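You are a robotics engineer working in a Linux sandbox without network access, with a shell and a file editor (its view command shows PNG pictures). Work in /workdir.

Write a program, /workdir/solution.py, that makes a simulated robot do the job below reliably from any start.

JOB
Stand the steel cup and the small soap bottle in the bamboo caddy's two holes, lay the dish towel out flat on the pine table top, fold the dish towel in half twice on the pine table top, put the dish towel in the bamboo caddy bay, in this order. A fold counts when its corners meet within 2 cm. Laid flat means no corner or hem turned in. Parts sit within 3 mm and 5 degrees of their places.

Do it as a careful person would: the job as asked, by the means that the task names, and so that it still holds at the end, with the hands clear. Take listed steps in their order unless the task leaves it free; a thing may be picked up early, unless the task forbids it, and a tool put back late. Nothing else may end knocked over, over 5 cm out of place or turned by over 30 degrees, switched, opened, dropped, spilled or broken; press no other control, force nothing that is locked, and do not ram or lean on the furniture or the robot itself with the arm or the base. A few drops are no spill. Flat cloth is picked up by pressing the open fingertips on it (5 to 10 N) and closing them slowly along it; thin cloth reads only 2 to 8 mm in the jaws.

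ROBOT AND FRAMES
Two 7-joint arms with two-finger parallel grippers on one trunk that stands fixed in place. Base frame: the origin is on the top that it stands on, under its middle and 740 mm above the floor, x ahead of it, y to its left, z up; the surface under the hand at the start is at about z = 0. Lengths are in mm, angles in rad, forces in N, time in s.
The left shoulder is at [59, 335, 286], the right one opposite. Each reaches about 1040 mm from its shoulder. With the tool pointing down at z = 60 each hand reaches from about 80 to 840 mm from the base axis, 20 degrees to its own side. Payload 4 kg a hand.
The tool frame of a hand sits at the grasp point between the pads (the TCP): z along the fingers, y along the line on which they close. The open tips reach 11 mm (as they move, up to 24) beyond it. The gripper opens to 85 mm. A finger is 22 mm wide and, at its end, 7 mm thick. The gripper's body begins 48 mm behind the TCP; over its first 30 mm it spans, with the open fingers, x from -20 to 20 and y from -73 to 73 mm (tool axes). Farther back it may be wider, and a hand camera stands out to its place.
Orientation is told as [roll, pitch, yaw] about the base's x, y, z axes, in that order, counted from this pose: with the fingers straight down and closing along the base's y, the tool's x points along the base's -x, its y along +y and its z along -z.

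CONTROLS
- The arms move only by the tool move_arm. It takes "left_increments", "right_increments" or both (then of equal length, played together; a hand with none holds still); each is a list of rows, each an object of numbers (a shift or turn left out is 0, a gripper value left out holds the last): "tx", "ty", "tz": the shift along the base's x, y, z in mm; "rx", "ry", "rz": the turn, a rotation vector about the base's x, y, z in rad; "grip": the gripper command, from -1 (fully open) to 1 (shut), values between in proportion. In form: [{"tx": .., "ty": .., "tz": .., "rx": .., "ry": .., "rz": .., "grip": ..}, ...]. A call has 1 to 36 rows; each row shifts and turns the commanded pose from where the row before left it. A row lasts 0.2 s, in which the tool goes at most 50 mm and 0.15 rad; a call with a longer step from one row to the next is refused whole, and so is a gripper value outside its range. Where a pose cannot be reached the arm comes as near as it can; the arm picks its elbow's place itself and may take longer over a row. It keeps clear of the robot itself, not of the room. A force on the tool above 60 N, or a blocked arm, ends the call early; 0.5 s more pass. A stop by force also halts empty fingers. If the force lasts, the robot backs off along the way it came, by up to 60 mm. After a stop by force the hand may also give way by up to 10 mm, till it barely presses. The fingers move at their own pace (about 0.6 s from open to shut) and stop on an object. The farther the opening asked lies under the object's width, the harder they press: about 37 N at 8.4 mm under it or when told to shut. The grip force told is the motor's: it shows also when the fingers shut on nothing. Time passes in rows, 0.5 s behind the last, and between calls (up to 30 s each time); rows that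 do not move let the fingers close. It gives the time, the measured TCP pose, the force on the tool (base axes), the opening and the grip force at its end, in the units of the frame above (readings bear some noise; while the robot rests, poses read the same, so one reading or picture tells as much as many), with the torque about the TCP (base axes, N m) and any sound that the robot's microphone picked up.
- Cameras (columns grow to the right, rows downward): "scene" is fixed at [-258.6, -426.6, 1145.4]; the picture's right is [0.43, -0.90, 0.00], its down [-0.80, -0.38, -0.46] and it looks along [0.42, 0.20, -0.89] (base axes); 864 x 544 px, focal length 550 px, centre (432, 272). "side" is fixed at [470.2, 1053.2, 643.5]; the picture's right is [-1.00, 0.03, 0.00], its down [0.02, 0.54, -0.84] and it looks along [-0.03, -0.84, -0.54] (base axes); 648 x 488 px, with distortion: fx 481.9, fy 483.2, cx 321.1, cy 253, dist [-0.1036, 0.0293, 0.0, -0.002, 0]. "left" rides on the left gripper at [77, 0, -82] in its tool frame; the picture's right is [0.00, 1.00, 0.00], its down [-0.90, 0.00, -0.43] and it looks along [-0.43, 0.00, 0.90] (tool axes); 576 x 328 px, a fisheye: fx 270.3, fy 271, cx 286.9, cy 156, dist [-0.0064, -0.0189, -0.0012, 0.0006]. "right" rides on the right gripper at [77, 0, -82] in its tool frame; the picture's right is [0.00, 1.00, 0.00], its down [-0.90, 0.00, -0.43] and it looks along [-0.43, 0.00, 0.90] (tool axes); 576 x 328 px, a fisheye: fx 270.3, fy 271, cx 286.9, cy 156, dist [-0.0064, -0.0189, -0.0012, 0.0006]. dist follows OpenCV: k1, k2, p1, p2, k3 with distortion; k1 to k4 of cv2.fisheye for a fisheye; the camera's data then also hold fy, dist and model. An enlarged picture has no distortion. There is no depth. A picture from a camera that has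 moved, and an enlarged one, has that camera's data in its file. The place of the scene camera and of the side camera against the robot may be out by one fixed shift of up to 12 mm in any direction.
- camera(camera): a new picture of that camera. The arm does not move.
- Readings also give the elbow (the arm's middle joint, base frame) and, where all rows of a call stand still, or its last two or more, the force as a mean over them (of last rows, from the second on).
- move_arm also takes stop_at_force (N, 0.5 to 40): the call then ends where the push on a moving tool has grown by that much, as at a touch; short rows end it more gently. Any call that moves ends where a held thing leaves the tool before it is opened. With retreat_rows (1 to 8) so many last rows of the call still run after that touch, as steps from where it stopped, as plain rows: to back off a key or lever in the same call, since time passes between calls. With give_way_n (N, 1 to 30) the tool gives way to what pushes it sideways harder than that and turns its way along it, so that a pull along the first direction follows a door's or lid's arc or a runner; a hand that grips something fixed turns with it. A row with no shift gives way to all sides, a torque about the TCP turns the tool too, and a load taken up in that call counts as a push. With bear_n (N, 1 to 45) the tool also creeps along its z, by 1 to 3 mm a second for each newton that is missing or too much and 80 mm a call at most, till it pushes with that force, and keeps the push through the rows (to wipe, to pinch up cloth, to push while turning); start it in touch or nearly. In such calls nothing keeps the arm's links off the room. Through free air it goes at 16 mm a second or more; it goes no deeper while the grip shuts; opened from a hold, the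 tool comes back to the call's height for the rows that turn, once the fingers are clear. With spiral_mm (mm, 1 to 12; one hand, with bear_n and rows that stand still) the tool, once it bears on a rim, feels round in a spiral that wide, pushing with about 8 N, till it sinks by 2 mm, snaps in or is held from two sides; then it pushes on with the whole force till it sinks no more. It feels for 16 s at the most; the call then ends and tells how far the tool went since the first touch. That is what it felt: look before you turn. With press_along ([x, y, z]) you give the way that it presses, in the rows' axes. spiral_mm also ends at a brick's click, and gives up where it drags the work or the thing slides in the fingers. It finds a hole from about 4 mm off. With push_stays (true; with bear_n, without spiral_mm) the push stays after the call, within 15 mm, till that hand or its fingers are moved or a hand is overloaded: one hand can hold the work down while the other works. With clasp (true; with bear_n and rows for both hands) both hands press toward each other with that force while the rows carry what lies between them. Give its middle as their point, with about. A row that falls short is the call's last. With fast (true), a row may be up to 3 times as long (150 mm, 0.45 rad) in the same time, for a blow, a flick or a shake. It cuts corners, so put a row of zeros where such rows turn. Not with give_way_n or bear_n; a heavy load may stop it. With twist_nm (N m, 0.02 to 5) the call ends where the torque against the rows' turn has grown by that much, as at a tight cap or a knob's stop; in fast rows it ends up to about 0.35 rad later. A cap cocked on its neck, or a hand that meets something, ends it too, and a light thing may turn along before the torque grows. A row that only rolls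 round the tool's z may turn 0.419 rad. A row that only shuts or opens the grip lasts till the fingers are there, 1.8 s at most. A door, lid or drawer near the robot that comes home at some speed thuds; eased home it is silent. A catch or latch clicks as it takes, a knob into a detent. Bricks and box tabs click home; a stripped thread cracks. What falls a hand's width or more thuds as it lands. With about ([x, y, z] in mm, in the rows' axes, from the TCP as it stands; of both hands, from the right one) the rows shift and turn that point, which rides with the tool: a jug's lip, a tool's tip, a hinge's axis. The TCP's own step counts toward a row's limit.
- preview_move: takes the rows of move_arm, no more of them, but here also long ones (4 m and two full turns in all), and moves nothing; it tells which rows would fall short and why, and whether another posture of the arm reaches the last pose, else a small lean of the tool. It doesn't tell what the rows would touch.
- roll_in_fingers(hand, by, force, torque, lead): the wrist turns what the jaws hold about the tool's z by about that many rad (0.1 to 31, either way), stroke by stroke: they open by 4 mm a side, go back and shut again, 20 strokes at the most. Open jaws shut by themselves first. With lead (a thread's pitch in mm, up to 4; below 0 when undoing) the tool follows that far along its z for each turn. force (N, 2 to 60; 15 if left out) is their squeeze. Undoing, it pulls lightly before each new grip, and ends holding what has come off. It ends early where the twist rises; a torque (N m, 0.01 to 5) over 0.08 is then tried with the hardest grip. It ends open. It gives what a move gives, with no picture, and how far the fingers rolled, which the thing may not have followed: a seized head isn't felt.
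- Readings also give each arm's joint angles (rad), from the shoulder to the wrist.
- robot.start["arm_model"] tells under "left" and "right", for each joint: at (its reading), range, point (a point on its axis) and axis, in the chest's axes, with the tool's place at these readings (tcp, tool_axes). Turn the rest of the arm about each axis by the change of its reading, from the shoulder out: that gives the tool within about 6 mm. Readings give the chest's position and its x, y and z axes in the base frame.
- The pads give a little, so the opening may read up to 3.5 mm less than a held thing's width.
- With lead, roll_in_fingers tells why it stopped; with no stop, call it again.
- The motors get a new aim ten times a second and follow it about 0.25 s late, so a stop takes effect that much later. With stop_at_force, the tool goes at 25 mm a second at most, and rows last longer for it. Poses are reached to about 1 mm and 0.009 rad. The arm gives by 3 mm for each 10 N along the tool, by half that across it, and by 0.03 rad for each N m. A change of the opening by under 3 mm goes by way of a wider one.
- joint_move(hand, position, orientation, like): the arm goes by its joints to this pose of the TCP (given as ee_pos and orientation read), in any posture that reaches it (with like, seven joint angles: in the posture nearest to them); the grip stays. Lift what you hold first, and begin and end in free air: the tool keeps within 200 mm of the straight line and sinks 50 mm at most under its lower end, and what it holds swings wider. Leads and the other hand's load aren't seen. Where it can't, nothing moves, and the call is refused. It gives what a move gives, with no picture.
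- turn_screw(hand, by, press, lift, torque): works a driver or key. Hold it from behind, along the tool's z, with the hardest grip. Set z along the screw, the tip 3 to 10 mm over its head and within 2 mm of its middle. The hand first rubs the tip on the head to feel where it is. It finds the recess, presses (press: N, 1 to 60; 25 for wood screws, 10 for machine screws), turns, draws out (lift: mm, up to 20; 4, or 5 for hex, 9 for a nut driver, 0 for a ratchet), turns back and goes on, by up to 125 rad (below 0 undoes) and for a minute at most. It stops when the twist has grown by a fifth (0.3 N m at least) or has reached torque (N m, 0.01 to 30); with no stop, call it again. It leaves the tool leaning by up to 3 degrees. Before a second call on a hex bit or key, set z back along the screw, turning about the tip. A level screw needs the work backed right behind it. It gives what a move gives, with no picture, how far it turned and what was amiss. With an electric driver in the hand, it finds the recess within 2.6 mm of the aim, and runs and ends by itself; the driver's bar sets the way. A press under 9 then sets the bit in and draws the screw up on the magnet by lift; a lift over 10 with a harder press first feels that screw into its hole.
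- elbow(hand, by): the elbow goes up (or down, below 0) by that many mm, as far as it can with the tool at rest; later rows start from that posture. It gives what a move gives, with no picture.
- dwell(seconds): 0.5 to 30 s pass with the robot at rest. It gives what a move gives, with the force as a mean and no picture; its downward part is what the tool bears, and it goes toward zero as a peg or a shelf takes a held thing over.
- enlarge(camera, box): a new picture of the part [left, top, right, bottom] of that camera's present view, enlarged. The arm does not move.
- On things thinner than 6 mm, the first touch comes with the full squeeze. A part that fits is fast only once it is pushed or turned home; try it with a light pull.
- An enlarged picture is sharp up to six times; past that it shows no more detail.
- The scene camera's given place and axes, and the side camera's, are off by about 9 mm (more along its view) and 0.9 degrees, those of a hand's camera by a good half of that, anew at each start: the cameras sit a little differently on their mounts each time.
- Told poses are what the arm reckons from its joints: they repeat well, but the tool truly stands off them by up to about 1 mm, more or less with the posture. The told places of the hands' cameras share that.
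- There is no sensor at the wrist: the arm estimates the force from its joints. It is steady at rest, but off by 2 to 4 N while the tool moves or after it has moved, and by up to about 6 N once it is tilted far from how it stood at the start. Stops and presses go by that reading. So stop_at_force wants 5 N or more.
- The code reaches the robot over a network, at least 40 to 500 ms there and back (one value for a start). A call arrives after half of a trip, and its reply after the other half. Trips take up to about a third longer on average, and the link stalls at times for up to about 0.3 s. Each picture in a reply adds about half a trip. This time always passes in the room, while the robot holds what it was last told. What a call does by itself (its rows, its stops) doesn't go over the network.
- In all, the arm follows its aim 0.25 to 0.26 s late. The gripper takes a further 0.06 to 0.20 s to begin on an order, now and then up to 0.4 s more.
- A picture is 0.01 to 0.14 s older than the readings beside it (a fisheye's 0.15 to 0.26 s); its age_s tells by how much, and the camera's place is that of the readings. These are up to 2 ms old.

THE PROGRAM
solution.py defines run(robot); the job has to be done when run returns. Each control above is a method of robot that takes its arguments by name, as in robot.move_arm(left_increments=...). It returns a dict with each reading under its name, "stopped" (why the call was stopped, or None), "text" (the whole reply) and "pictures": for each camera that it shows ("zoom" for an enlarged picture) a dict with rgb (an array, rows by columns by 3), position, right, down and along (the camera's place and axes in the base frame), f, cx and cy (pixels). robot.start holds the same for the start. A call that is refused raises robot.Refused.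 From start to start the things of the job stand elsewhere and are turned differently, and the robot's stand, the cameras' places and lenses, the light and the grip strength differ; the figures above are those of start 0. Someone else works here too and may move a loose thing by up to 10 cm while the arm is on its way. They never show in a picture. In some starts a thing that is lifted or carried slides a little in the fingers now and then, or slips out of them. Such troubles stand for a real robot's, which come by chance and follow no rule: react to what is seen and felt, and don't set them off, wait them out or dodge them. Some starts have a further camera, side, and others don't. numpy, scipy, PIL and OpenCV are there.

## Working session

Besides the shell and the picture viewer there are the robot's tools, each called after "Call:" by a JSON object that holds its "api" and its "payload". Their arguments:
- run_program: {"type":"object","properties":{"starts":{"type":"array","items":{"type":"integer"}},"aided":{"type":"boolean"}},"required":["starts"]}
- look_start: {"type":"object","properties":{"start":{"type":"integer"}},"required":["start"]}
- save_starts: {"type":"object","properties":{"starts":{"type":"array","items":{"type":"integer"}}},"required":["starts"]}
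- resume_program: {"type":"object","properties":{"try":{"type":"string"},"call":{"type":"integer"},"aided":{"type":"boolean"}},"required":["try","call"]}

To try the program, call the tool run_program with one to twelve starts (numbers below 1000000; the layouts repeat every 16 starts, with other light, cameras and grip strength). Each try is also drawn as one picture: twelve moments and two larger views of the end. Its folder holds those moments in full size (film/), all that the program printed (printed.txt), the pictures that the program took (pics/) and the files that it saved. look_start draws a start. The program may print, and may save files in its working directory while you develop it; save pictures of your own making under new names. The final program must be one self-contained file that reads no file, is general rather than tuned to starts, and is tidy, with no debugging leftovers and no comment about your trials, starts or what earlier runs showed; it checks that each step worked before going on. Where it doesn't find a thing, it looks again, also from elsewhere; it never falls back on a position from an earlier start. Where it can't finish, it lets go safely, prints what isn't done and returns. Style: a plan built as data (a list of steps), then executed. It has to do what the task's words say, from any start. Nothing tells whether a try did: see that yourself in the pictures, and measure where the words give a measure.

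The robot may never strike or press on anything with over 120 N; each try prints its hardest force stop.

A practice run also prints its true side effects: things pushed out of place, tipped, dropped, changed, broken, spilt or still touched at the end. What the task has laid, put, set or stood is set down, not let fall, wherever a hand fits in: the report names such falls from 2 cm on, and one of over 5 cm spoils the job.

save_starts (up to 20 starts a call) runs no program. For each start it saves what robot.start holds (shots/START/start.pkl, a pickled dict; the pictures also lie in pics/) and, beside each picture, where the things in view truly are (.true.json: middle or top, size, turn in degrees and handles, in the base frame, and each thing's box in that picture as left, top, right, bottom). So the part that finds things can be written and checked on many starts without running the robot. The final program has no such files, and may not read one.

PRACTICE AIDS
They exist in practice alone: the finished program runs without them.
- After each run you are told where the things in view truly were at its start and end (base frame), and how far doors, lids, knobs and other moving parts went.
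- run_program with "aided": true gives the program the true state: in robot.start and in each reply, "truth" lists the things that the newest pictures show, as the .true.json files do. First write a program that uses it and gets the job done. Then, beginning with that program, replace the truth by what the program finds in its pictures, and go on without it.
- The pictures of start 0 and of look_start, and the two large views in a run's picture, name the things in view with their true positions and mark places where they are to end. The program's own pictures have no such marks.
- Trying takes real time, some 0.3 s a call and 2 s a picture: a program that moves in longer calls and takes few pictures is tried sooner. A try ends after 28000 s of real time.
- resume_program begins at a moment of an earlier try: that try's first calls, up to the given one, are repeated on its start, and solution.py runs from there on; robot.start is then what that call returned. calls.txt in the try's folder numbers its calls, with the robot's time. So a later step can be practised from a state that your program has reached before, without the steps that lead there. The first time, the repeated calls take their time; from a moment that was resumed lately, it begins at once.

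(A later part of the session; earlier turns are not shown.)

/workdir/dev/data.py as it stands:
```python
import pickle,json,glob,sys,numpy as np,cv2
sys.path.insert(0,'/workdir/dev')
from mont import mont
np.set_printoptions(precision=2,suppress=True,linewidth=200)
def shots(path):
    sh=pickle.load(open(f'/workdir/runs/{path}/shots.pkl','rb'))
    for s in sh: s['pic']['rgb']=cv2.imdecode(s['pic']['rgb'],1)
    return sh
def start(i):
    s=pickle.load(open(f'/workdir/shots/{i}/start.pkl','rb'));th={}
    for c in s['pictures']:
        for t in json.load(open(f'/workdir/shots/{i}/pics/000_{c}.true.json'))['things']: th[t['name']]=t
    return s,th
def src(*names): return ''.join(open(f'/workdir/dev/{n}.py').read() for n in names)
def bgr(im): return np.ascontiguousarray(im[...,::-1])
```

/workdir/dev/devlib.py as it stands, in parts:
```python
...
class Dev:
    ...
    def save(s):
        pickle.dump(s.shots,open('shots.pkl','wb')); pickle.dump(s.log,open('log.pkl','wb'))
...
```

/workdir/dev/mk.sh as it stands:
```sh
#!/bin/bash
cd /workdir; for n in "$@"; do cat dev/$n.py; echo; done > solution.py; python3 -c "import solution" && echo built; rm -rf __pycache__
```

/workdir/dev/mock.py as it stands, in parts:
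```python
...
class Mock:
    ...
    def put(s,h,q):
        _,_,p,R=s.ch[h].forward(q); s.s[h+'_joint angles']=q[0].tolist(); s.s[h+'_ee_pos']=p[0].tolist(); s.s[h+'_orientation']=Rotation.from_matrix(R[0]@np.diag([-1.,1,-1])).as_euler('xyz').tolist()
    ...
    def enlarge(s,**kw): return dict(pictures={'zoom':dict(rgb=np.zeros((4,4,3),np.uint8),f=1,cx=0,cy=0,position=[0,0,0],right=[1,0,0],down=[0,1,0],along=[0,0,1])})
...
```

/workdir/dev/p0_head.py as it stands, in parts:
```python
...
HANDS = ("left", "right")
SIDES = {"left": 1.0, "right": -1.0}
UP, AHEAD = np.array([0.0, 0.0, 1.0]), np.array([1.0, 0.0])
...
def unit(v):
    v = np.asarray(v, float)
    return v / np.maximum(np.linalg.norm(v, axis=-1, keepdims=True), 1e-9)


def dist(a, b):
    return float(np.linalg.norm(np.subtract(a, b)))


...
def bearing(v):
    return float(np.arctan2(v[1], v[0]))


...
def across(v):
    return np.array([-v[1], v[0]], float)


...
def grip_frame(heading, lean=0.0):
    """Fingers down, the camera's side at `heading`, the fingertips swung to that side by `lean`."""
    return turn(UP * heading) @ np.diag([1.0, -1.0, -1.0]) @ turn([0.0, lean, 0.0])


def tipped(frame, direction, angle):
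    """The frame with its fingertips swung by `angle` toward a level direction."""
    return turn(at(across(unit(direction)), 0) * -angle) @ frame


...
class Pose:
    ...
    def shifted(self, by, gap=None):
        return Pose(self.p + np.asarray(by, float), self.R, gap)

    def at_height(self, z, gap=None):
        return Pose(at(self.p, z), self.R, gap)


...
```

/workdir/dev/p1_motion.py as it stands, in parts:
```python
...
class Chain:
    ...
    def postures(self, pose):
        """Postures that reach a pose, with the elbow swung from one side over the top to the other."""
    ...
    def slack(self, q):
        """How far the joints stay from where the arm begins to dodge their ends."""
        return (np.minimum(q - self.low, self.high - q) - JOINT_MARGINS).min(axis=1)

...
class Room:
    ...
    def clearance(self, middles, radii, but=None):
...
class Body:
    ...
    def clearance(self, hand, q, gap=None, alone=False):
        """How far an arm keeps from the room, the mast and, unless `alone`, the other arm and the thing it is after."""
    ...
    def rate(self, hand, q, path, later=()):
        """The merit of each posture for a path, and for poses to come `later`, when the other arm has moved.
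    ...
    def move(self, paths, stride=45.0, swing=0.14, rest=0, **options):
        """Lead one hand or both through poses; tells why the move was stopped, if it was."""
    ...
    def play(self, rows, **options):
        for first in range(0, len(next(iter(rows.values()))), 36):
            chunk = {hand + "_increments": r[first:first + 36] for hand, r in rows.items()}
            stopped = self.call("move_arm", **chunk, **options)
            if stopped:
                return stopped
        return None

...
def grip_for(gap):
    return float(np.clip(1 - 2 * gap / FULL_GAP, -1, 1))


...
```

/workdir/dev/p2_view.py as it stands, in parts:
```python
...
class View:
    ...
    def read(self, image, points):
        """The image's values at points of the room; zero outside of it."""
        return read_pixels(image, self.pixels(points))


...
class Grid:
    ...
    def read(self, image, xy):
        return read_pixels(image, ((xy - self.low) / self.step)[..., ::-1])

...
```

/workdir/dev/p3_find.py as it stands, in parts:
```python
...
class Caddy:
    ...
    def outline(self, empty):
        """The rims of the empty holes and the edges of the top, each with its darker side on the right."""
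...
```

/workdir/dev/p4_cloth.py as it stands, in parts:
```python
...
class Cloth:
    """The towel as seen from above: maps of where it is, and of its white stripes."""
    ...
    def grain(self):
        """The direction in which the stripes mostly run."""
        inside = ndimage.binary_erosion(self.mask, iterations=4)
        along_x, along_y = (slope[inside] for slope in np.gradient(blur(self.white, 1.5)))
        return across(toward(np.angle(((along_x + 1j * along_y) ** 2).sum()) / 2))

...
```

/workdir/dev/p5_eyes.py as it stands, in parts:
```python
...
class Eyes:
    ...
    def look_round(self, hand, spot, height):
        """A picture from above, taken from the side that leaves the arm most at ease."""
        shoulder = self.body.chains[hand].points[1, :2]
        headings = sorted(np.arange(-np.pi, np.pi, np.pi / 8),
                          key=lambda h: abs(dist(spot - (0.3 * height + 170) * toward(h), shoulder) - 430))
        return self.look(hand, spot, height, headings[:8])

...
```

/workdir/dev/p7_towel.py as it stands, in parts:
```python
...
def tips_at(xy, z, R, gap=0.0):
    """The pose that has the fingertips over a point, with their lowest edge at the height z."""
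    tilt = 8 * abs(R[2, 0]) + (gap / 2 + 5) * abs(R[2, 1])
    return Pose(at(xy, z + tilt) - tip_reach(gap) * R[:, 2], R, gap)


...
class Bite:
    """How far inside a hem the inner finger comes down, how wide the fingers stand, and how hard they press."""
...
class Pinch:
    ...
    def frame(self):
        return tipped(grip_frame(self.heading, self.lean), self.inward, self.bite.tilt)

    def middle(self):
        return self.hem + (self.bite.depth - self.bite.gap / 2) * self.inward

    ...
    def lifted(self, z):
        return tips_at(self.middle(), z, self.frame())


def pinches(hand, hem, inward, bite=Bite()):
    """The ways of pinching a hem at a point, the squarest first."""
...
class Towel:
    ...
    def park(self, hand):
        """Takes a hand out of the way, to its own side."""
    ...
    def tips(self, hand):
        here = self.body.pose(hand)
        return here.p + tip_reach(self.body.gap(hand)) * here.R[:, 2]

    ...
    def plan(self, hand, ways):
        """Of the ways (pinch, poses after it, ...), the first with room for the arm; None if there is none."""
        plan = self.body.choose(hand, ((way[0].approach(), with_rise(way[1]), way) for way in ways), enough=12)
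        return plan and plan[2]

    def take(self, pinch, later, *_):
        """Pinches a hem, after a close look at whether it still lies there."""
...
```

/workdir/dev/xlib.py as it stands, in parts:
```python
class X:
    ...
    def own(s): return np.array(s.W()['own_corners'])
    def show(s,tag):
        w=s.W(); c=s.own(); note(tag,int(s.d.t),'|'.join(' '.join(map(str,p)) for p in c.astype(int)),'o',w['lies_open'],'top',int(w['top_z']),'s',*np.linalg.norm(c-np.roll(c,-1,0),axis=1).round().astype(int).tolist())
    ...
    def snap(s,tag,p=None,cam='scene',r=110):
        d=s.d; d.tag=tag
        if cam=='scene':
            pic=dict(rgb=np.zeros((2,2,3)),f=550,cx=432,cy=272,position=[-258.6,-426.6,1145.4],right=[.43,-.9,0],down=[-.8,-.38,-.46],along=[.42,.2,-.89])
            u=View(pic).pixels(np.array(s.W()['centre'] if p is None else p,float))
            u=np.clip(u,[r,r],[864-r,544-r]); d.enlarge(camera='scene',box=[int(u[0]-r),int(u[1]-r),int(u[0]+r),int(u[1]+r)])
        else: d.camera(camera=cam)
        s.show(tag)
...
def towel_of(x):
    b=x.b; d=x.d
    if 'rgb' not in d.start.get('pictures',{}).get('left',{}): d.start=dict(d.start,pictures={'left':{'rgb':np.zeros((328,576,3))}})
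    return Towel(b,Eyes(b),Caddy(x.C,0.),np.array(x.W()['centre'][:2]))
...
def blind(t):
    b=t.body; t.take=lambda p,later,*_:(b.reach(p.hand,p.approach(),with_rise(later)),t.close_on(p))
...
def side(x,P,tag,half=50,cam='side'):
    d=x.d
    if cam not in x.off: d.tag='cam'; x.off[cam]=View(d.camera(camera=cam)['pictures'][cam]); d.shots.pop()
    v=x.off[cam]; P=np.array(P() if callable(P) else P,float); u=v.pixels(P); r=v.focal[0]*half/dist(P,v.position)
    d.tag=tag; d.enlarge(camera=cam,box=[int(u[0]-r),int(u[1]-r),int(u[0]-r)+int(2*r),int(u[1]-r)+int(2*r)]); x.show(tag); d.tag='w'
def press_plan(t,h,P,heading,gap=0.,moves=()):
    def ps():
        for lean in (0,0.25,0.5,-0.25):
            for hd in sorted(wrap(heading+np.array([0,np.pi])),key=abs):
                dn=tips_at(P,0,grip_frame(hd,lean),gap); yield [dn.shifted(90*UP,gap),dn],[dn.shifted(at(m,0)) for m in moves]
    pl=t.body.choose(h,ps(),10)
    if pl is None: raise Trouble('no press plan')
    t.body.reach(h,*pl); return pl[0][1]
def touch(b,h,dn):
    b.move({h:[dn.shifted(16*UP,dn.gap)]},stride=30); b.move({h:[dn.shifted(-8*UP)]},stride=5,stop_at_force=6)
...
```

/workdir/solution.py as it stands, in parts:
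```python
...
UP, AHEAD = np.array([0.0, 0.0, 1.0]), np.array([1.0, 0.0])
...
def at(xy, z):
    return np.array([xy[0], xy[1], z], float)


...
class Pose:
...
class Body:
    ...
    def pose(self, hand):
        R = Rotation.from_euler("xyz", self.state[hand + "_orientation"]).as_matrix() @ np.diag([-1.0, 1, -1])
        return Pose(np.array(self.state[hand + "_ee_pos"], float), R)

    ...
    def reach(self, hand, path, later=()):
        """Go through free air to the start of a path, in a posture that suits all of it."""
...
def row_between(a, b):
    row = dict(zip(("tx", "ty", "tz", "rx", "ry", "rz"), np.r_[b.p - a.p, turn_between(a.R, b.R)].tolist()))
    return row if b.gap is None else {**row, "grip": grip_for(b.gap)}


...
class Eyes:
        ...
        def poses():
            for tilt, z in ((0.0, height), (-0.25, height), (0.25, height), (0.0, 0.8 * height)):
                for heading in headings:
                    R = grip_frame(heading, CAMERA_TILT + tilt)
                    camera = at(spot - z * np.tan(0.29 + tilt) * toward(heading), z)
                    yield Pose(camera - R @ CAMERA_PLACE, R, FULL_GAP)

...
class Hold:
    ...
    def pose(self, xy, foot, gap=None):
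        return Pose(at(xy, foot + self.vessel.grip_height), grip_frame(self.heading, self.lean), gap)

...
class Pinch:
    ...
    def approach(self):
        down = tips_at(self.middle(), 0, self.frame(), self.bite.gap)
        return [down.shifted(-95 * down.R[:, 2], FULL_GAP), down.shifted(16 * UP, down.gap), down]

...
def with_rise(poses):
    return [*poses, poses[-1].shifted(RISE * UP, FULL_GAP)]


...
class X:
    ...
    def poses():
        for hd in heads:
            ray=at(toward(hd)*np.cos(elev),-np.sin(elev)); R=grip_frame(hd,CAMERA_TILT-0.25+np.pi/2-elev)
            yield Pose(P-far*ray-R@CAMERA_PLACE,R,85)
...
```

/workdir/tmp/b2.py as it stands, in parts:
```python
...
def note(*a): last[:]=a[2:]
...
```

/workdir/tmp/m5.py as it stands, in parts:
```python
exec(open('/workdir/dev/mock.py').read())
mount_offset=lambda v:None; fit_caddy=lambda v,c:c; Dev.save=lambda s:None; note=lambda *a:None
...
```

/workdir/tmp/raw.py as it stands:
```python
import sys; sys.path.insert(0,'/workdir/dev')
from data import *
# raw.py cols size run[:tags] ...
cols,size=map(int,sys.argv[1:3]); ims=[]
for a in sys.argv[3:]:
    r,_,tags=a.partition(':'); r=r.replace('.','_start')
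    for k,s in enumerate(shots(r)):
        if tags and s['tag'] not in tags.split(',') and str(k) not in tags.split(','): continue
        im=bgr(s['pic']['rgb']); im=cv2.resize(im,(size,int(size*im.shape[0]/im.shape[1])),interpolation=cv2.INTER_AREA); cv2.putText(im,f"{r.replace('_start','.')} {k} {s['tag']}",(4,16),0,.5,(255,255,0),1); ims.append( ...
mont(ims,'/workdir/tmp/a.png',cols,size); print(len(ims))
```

View /workdir/tmp/a.png

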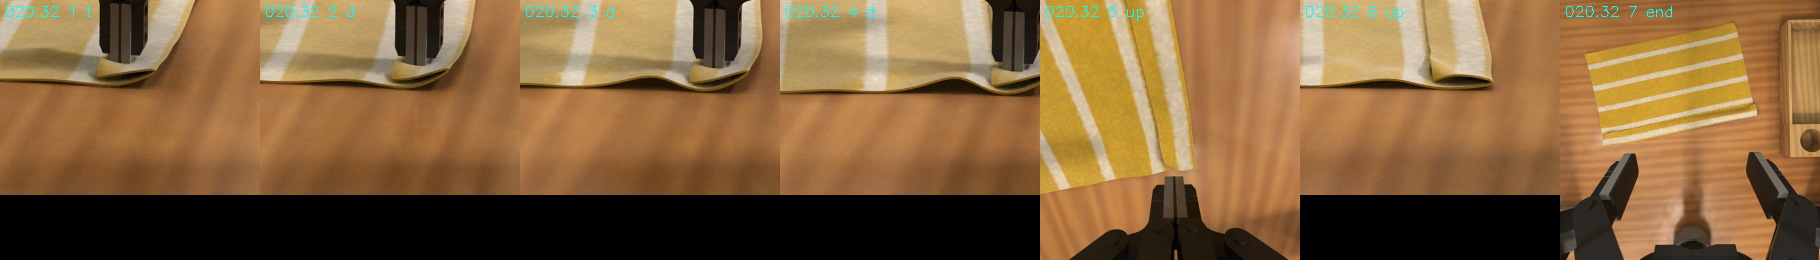

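```bash
cd /workdir && cat > tmp/m6.py <<'E'
exec(open('/workdir/dev/mock.py').read())
import itertools
for i in (7,4,0,9):
    m=Mock(i); x=X(m); b=x.b
    for hand,chain in b.chains.items(): b.room.put(hand+' pillar',chain.points[1],chain.points[1,2]+55,rounding=50)
    print('layout',i,'wall',b.room.back,'caddy edge',x.C[1]+103)
    for h in HANDS:
      for y in ((190,) if i!=4 else (190,280) if h=='left' else (100,)):
        for X0 in (310,350,390,430):
            row=[]
            for lean,sl in itertools.product((0.3,0.6,0.9),(0,0.3,0.5)):
                best=-99
                for hd in (np.pi/2,-np.pi/2):
                    R=tipped(tipped(grip_frame(hd),AHEAD,lean),np.array([0,SIDES[h]]),sl); p=tips_at((X0,SIDES[h]*y),12,R)
                    q=b.chains[h].postures(p)
                    if len(q): best=max(best,b.rate(h,q,[p],[p.shifted([-30,0,25])]).max() if False else min(np.max(np.minimum(b.clearance(h,q,0,alone=True),600*b.chains[h].slack(q))),40))
                row.append(int(best))
            print(h[0],y,X0,row)
E
python3 tmp/m6.py
```

```text
layout 7 wall 638.0 caddy edge -242.0
l 190 310 [-99, 40, 40, -99, -99, 40, -99, -99, 2]
l 190 350 [-99, 40, 40, -99, -99, 40, -99, -99, 11]
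l 190 390 [40, 40, 40, -99, 28, 40, -99, -99, 25]
l 190 430 [40, 40, 40, -99, 40, 40, -99, -99, 33]
r 190 310 [-99, 40, 40, -99, -99, 40, -99, -99, 2]
r 190 350 [-99, 40, 40, -99, -99, 40, -99, -99, 11]
r 190 390 [40, 40, 40, -99, 29, 40, -99, -99, 26]
r 190 430 [40, 40, 40, -99, 40, 40, -99, -99, 33]
layout 4 wall 688.0 caddy edge -142.0
l 190 310 [-99, 40, 40, -99, -99, 40, -99, -99, 2]
l 190 350 [-99, 40, 40, -99, -99, 40, -99, -99, 12]
l 190 390 [40, 40, 40, -99, 29, 40, -99, -99, 25]
l 190 430 [40, 40, 40, -99, 40, 40, -99, -99, 33]
l 280 310 [-99, -99, 12, -99, -99, -99, -99, -99, -99]
l 280 350 [-99, -99, 40, -99, -99, -99, -99, -99, -99]
l 280 390 [-99, 40, 40, -99, -99, -99, -99, -99, -99]
l 280 430 [40, 40, 40, -99, -99, 19, -99, -99, -99]
r 100 310 [31, 35, 38, -99, 34, 37, -99, -27, -43]
r 100 350 [31, 35, 38, 7, 34, 37, -99, 5, -4]
r 100 390 [31, 35, 38, 29, 34, 37, -99, 31, 33]
r 100 430 [32, 35, 38, 29, 34, 37, 17, 31, 33]
layout 0 wall 738.0 caddy edge -242.0
l 190 310 [-99, 40, 40, -99, -99, 40, -99, -99, 2]
l 190 350 [-99, 40, 40, -99, -99, 40, -99, -99, 11]
l 190 390 [40, 40, 40, -99, 29, 40, -99, -99, 25]
l 190 430 [40, 40, 40, -99, 40, 40, -99, -99, 33]
r 190 310 [-99, 40, 40, -99, -99, 40, -99, -99, 2]
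r 190 350 [-99, 40, 40, -99, -99, 40, -99, -99, 12]
r 190 390 [40, 40, 40, -99, 29, 40, -99, -99, 25]
r 190 430 [40, 40, 40, -99, 40, 40, -99, -99, 33]
layout 9 wall 688.0 caddy edge -392.0
l 190 310 [-99, 40, 40, -99, -99, 40, -99, -99, 2]
l 190 350 [-99, 40, 40, -99, -99, 40, -99, -99, 11]
l 190 390 [40, 40, 40, -99, 29, 40, -99, -99, 26]
l 190 430 [40, 40, 40, -99, 40, 40, -99, -99, 33]
r 190 310 [-99, 40, 40, -99, -99, 40, -99, -99, 2]
r 190 350 [-99, 40, 40, -99, -99, 40, -99, -99, 11]
r 190 390 [40, 40, 40, -99, 29, 40, -99, -99, 26]
r 190 430 [40, 40, 40, -99, 40, 40, -99, -99, 33]
```

```bash
cd /workdir && sed -n 66,72p runs/010_start0/calls.txt | tr '\n' ';'; cat > dev/e19.py <<'E'
def run(robot):
    x=X(robot); b=x.b; d=x.d; t=towel_of(x); blind(t); h='right'
    def spread():
        c=x.own(); return max(dist(p,q) for p,q in combinations(c,2))
    try:
        t.spot=np.array([420,-80.])
        for n,(end,depth,gap,press) in enumerate(TRIALS):
            d.tag='s'; t.park('left'); v=t.eyes.look_round(h,t.spot,300); cl=Cloth([v],b.room); x.show(f's spread {spread():.0f}'); d.tag='w'
            if spread()>45: break
            o=cl.outline(); mid=cl.middle(); u=cl.grain(); u=u*np.sign(u@(x.own()[:,:2].mean(0)-mid))*(1 if end=='hem' else -1)
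            o2=o[np.abs((o-mid)@across(u))<8]; P=o2[np.argmax(o2@u)]
            def ps():
                for p in pinches(h,P,-u,Bite(depth,gap,press)):
                    f=p.frame(); yield p,[p.lifted(25),tips_at(P-70*u,130,f),tips_at(P-170*u,200,f),tips_at(P-190*u,160,f),tips_at(p.middle()-30*u,25,f),tips_at(p.middle(),6,f)]
            pl=t.plan(h,ps()); t.take(*pl); b.move({h:pl[1][:1]},stride=15,rest=2); note(end,depth,gap,press,'gap',b.gap(h)); side(x,t.tips(h),'lift',90)
            b.move({h:pl[1][1:3]},stride=18,rest=2); side(x,t.tips(h)-[0,0,80],'hang',130); b.move({h:pl[1][3:]},stride=15,rest=1); side(x,t.tips(h),'down',90)
            b.play({h:[{'tx':0}]*2+[{'grip':grip_for(g)} for g in np.linspace(12,gap,6)]},bear_n=5,press_along=[0,0,-1]); b.play({h:[{'tz':10},{'tz':30}]}); t.spot=mid
        d.tag='s'; t.eyes.look_round(h,t.spot,300); x.show(f's spread {spread():.0f}')
    except Trouble as e: print('TROUBLE',e)
    finally: d.save(); print(open('notes.txt').read())
TRIALS=[('hem',70,60,8),('spine',70,60,8),('hem',58,62,8)]
E
dev/mk.sh p0_head p1_motion p2_view p3_find p4_cloth p5_eyes p6_vessel p7_towel devlib xlib e19
```

```text
66 165.2 s move_arm;67 167.1 s move_arm;68 169.6 s move_arm;69 173.3 s move_arm;70 173.8 s enlarge;71 176.8 s move_arm;72 180.0 s joint_move;built
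```

Call:
{"api": "resume_program", "payload": {"try": "010_start0", "call": 70, "aided": true}}

```text
start 0: the program ran to its end; ended at 236 s after 22 calls; force stops 0; side effects: none; picture: runs/021_start0/film.png
truly, at the start (base frame, mm): steel brush cup middle [531.0, -520.0, 43.0], turned -88.0 degrees; small soap bottle middle [174.0, -535.0, 59.0], turned -99.0 degrees; dish towel middle [457.0, 392.0, 24.0], its own corners [[326.0, 427.0, 3.0], [436.0, 393.0, 2.0], [599.0, 332.0, 15.0], [430.0, 287.0, 1.0]], 24% lying open; pine table top top [348.0, -25.0, 0.0], turned -90.0 degrees; bamboo caddy bay top [444.0, -345.0, 6.0], turned -90.0 degrees; bamboo caddy middle [408.0, -345.0, 20.0], turned -90.0 degrees
truly, at the end (base frame, mm): steel brush cup middle [531.0, -520.0, 43.0], turned -88.0 degrees; small soap bottle middle [174.0, -535.0, 59.0], turned -99.0 degrees; dish towel middle [471.0, -57.0, 12.0], its own corners [[459.0, -178.0, 2.0], [465.0, -178.0, 1.0], [447.0, -166.0, 1.0], [530.0, -79.0, 1.0]], 23% lying open; pine table top top [348.0, -25.0, 0.0], turned -90.0 degrees; bamboo caddy bay top [444.0, -345.0, 6.0], turned -90.0 degrees; bamboo caddy middle [408.0, -345.0, 20.0], turned -90.0 degrees
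s spread 17 180 457 -179 12|464 -185 10|455 -185 9|450 -187 1 o 0.27 top 22 s 9 9 10 15
pinch right 0 7.2 6.1
hem 70 60 8 gap 4.3
lift 207 449 -162 71|482 -175 27|467 -181 14|460 -197 1 o 0.25 top 71 s 57 21 22 79
hang 213 376 -32 248|416 -64 207|393 -66 191|521 -28 36 o 0.1 top 248 s 66 28 205 257
down 218 455 -167 55|484 -175 12|459 -175 1|537 -92 1 o 0.21 top 55 s 52 27 114 124
s spread 122 232 459 -178 2|465 -178 1|447 -166 1|530 -79 1 o 0.23 top 33 s 6 22 120 122
s spread 122 234 459 -178 2|465 -178 1|447 -166 1|530 -79 1 o 0.23 top 33 s 6 22 120 122
```

```bash
cd /workdir && python3 tmp/raw.py 4 340 021.0:s,lift,hang,down
```

```text
6
```

View /workdir/tmp/a.png

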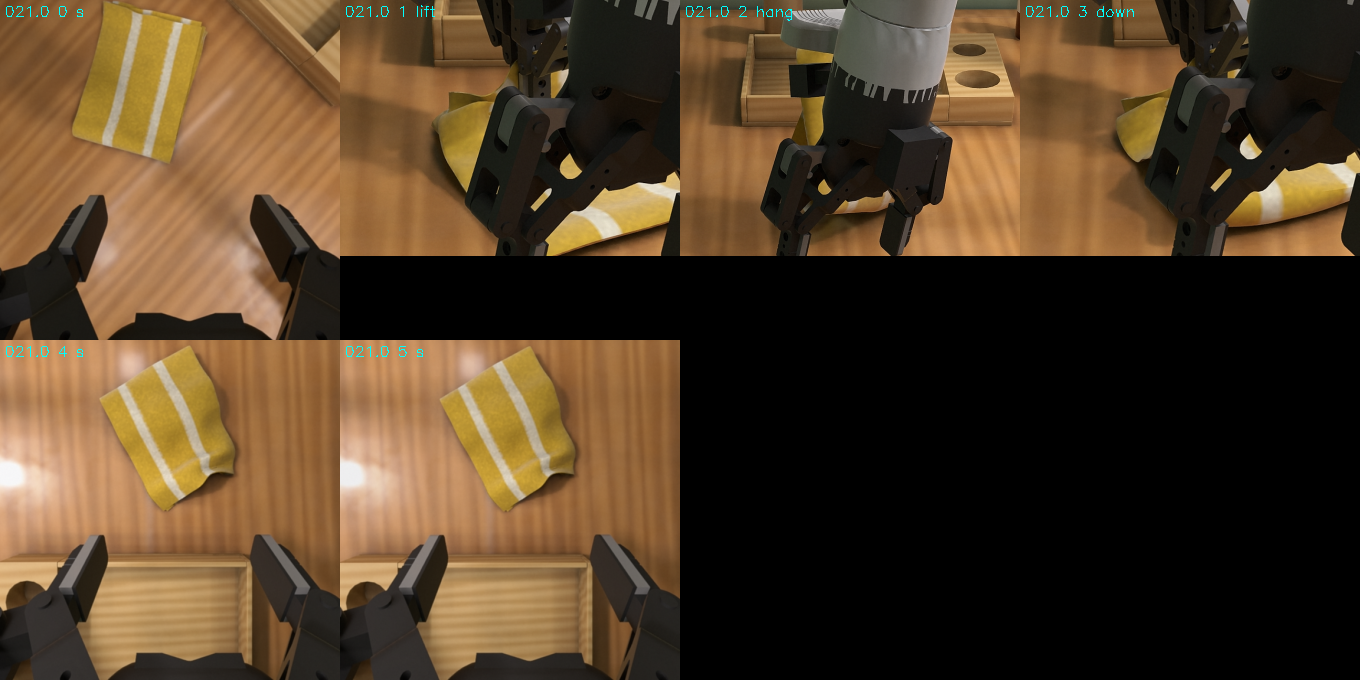

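```bash
cd /workdir && cat > dev/e19.py <<'E'
def run(robot):
    x=X(robot); b=x.b; d=x.d; t=towel_of(x); h='right'
    def spread():
        c=x.own(); return max(dist(p,q) for p,q in combinations(c,2))
    def pic(tag): d.tag=tag; d.enlarge(camera=h,box=[127,8,447,328]); x.show(f'{tag} g{b.gap(h)} sp{spread():.0f}'); d.tag='w'
    try:
        t.spot=np.array([420,-80.]); t.park('left')
        for n,(end,depth,gap,press,step,still) in enumerate(TRIALS):
            d.tag='s'; v=t.eyes.look_round(h,t.spot,300); cl=Cloth([v],b.room); x.show(f's spread {spread():.0f}'); d.tag='w'
            if spread()>40: break
            o=cl.outline(); mid=cl.middle(); u=cl.grain(); u=u*np.sign(u@(x.own()[:,:2].mean(0)-mid))*(1 if end=='hem' else -1)
            o2=o[np.abs((o-mid)@across(u))<8]; P=o2[np.argmax(o2@u)]
            def ps():
                for p in pinches(h,P,-u,Bite(depth,gap,press,-step/(gap+7))):
                    p.bite=Bite(depth,gap,press,-step/(gap+7)); f=grip_frame(p.heading,p.lean); M=P-(depth-5 if still else depth-gap/2)*u
                    yield p,[tips_at(M,25,f),tips_at(P-90*u,110,f),tips_at(P-170*u,185,f),tips_at(P-190*u,150,f),tips_at(M-30*u,25,f),tips_at(M,8,f)]
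            pl=t.plan(h,ps()); p=pl[0]; b.reach(h,p.approach(),with_rise(pl[1])); _,above,down=p.approach()
            b.move({h:[above.shifted(6*UP,above.gap)]},stride=30); b.move({h:[down.shifted(-8*UP)]},stride=5,stop_at_force=6); note(end,depth,gap,press,step,still,'lean',p.lean,'z',b.pose(h).p[2]-down.p[2])
            gs=np.linspace(gap,0,11); f=grip_frame(p.heading,p.lean); poses=[]
            for g in gs:
                R=tipped(f,-u,-step/(max(g,14)+7)); side_=np.sign(R[:2,1]@-u); inner=P-(depth-(0 if still else (gap-g)/2))*u
                poses.append(Pose(at(inner,0)-side_*g/2*R[:,1]-24*R[:,2],R,g))
            rows=[{k:v for k,v in row_between(a,c).items() if k!='tz'} for a,c in zip(poses,poses[1:])]
            b.play({h:[{'tx':0}]*2+rows},bear_n=press,press_along=[0,0,-1]); pic('shut')
            b.move({h:pl[1][:1]},stride=15,rest=2); pic('lift')
            b.move({h:pl[1][1:3]},stride=18,rest=2); pic('hang'); b.move({h:pl[1][3:]},stride=15,rest=1)
            b.play({h:[{'grip':grip_for(g)} for g in np.linspace(16,50,4)]}); b.play({h:[{'tz':10},{'tz':30},{'tz':30}]}); t.spot=mid
        d.tag='s'; t.eyes.look_round(h,t.spot,300); x.show(f's spread {spread():.0f}')
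    except Trouble as e: print('TROUBLE',e)
    finally: d.save(); print(open('notes.txt').read())
TRIALS=[('spine',62,70,8,5,True),('hem',58,66,8,6,True),('spine',50,58,8,5,True)]
E
dev/mk.sh p0_head p1_motion p2_view p3_find p4_cloth p5_eyes p6_vessel p7_towel devlib xlib e19; python3 - <<'E'
exec(open('/workdir/solution.py').read())
R=tipped(grip_frame(np.pi/2),np.array([1.,0]),-0.1); print(R[:,1],R[:,2])
E
```

```text
built
[ 9.95004165e-01 -2.22044605e-16 -9.98334166e-02] [-0.09983342  0.         -0.99500417]
```

```bash
cd /workdir && sed -i 's/-step\//step\//g' dev/e19.py && dev/mk.sh p0_head p1_motion p2_view p3_find p4_cloth p5_eyes p6_vessel p7_towel devlib xlib e19
```

```text
built
```

Call:
{"api": "resume_program", "payload": {"try": "010_start0", "call": 70, "aided": true}}

```text
start 0: the program ran to its end; ended at 254 s after 34 calls; force stops 0; side effects: none; picture: runs/022_start0/film.png
truly, at the start (base frame, mm): steel brush cup middle [531.0, -520.0, 43.0], turned -88.0 degrees; small soap bottle middle [174.0, -535.0, 59.0], turned -99.0 degrees; dish towel middle [457.0, 392.0, 24.0], its own corners [[326.0, 427.0, 3.0], [436.0, 393.0, 2.0], [599.0, 332.0, 15.0], [430.0, 287.0, 1.0]], 24% lying open; pine table top top [348.0, -25.0, 0.0], turned -90.0 degrees; bamboo caddy bay top [444.0, -345.0, 6.0], turned -90.0 degrees; bamboo caddy middle [408.0, -345.0, 20.0], turned -90.0 degrees
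truly, at the end (base frame, mm): steel brush cup middle [531.0, -520.0, 43.0], turned -88.0 degrees; small soap bottle middle [174.0, -535.0, 59.0], turned -99.0 degrees; dish towel middle [462.0, -53.0, 11.0], its own corners [[442.0, -171.0, 9.0], [469.0, -172.0, 1.0], [434.0, -166.0, 1.0], [412.0, -29.0, 4.0]], 24% lying open; pine table top top [348.0, -25.0, 0.0], turned -90.0 degrees; bamboo caddy bay top [444.0, -345.0, 6.0], turned -90.0 degrees; bamboo caddy middle [408.0, -345.0, 20.0], turned -90.0 degrees
s spread 17 180 457 -179 12|464 -185 10|455 -185 9|450 -187 1 o 0.27 top 22 s 9 9 10 15
spine 62 70 8 5 True lean 0 z -2.214447981513267
shut g7.2 sp16 195 461 -183 11|469 -190 9|460 -190 8|455 -192 1 o 0.22 top 34 s 11 9 9 15
lift g7.2 sp16 197 461 -182 11|469 -189 9|461 -190 8|456 -192 1 o 0.22 top 51 s 11 8 9 15
hang g7.2 sp37 202 446 -169 53|451 -165 35|434 -160 37|428 -142 35 o 0.06 top 215 s 19 18 19 37
s spread 39 215 446 -176 8|466 -187 5|444 -176 1|435 -163 1 o 0.24 top 35 s 23 25 16 18
hem 58 66 8 6 True lean 0 z -2.1609916485373972
shut g8.1 sp70 228 428 -122 53|479 -148 13|450 -164 1|435 -157 1 o 0.21 top 53 s 70 35 17 63
lift g7.2 sp86 230 419 -100 57|468 -151 37|444 -167 11|431 -164 1 o 0.22 top 60 s 73 39 17 86
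hang g7.2 sp203 235 372 19 215|411 -47 204|378 -61 178|394 -41 22 o 0.1 top 224 s 77 44 158 203
s spread 154 250 442 -171 9|469 -172 1|434 -166 1|412 -29 4 o 0.24 top 32 s 28 36 139 145
s spread 154 253 442 -171 9|469 -172 1|434 -166 1|412 -29 4 o 0.24 top 32 s 28 36 139 145
```

```bash
cd /workdir && python3 tmp/raw.py 5 340 022.0:s,shut,lift,hang
```

```text
10
```

View /workdir/tmp/a.png

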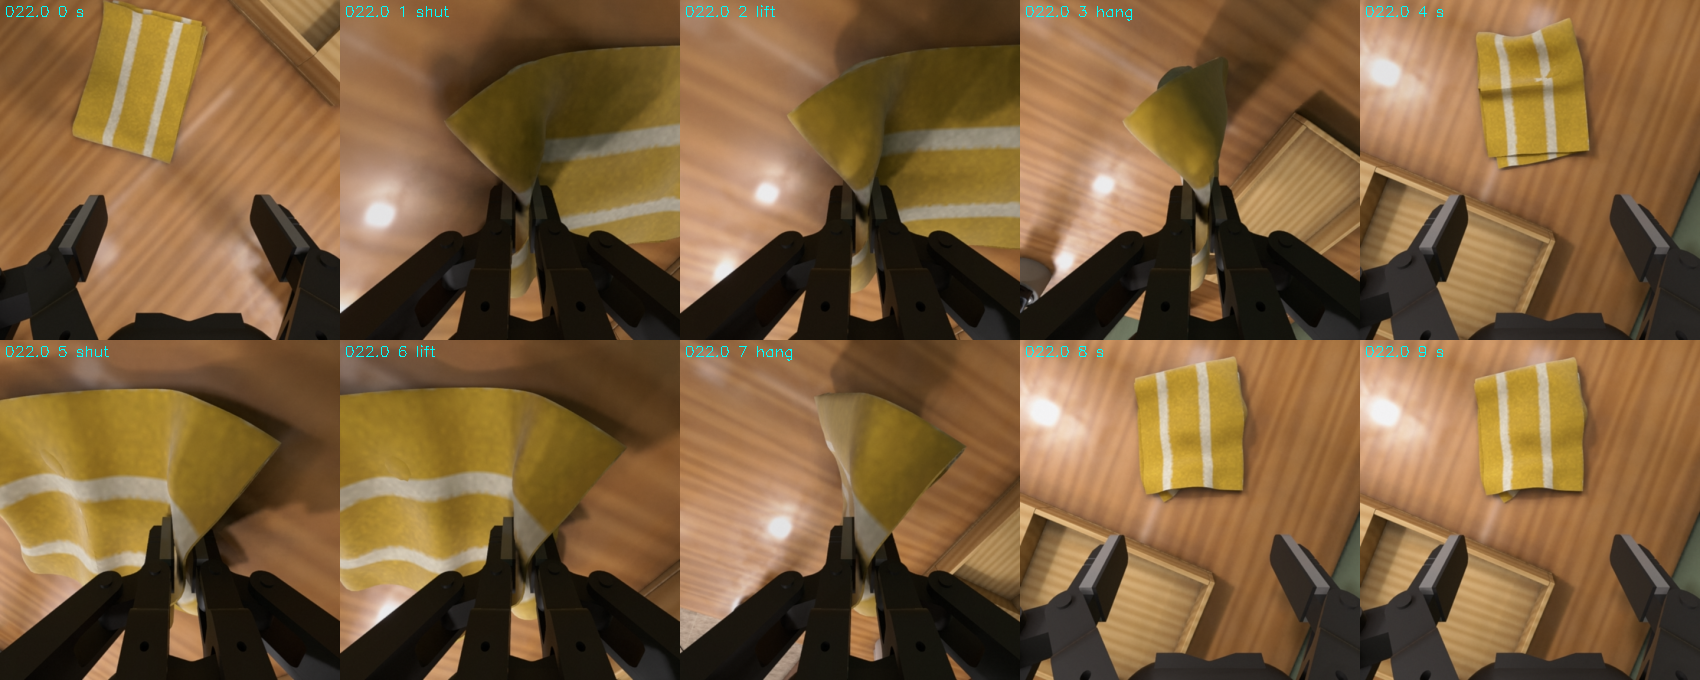

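```bash
cd /workdir && cat > dev/e20.py <<'E'
def run(robot):
    x=X(robot); b=x.b; d=x.d; t=towel_of(x); blind(t); h='left'
    def up(h,tag):
        b.play({h:[{'tz':10},{'tz':20}]}); b.move({h:[b.pose(h).at_height(115)]},stride=25,rest=1); side(x,x.own()[1],tag,45)
    try:
        x.snap('s'); inw=unit([1,-1]); side(x,x.own()[1],'a',45)
        for z in (4,2.2):
            P=x.own()[1,:2]; dn=press_plan(t,h,P+28*inw,bearing(across(inw)),moves=[-60*inw]); touch(b,h,dn); z0=b.pose(h).p[2]; note('z',z0-dn.p[2])
            b.move({h:[b.pose(h).shifted((z-1)*UP)]},stride=5,rest=1); side(x,at(P,5),'b',45)
            for k in range(3): b.move({h:[b.pose(h).shifted(at(-18*inw,0))]},stride=6); side(x,at(P,5),'c',45)
            up(h,'d')
    except Trouble as e: print('TROUBLE',e)
    finally: d.save(); print(open('notes.txt').read())
E
dev/mk.sh p0_head p1_motion p2_view p3_find p4_cloth p5_eyes p6_vessel p7_towel devlib xlib e20
```

```text
built
```

Call:
{"api": "resume_program", "payload": {"try": "010_start5", "call": 64, "aided": true}}

```text
start 5: the program ran to its end; ended at 173 s after 31 calls; force stops 0; side effects: none; picture: runs/023_start5/film.png
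truly, at the start (base frame, mm): steel brush cup middle [511.0, -624.0, 43.0], turned -83.0 degrees; small soap bottle middle [326.0, -639.0, 59.0], turned 171.0 degrees; dish towel middle [491.0, 305.0, 20.0], its own corners [[368.0, 355.0, 2.0], [486.0, 304.0, 1.0], [605.0, 238.0, 3.0], [468.0, 216.0, 1.0]], 22% lying open; pine table top top [348.0, -125.0, 0.0], turned -90.0 degrees; bamboo caddy bay top [444.0, -445.0, 6.0], turned -90.0 degrees; bamboo caddy middle [408.0, -445.0, 20.0], turned -90.0 degrees
truly, at the end (base frame, mm): steel brush cup middle [511.0, -624.0, 43.0], turned -83.0 degrees; small soap bottle middle [326.0, -639.0, 59.0], turned 171.0 degrees; dish towel middle [459.0, 5.0, 1.0], its own corners [[618.0, 203.0, 1.0], [327.0, 214.0, 10.0], [306.0, -191.0, 15.0], [583.0, -204.0, 14.0]], 100% lying open; pine table top top [348.0, -125.0, 0.0], turned -90.0 degrees; bamboo caddy bay top [444.0, -445.0, 6.0], turned -90.0 degrees; bamboo caddy middle [408.0, -445.0, 20.0], turned -90.0 degrees
s 0 619 202 1|336 205 10|306 -191 15|582 -204 14 o 0.99 top 17 s 283 397 276 408
a 0 619 202 1|336 205 10|306 -191 15|582 -204 14 o 0.99 top 17 s 283 397 276 408
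z 1.3000000000000007
b 155 619 202 1|336 205 10|306 -191 15|582 -204 14 o 0.99 top 17 s 283 397 276 408
c 156 619 202 1|335 206 10|306 -191 15|582 -204 14 o 0.99 top 17 s 284 398 276 408
c 157 619 202 1|325 216 5|306 -191 15|582 -204 14 o 0.99 top 17 s 294 408 276 408
c 159 619 202 1|329 212 11|306 -191 15|582 -204 14 o 0.99 top 17 s 290 404 276 408
d 161 619 202 1|329 212 11|306 -191 15|582 -204 14 o 0.99 top 17 s 290 404 276 408
z 1.3999999999999986
b 166 619 202 1|329 212 11|306 -191 15|582 -204 14 o 0.99 top 17 s 290 404 276 408
c 167 618 203 1|328 214 11|306 -191 15|583 -204 14 o 0.99 top 17 s 290 406 277 409
c 168 618 203 1|324 218 1|306 -191 15|583 -204 14 o 1.0 top 17 s 294 410 277 409
c 170 618 203 1|327 214 10|306 -191 15|583 -204 14 o 1.0 top 17 s 291 406 277 409
d 172 618 203 1|327 214 10|306 -191 15|583 -204 14 o 1.0 top 17 s 291 406 277 409
```

```bash
cd /workdir && python3 tmp/raw.py 6 280 023.5:a,b,c,d
```

```text
11
```

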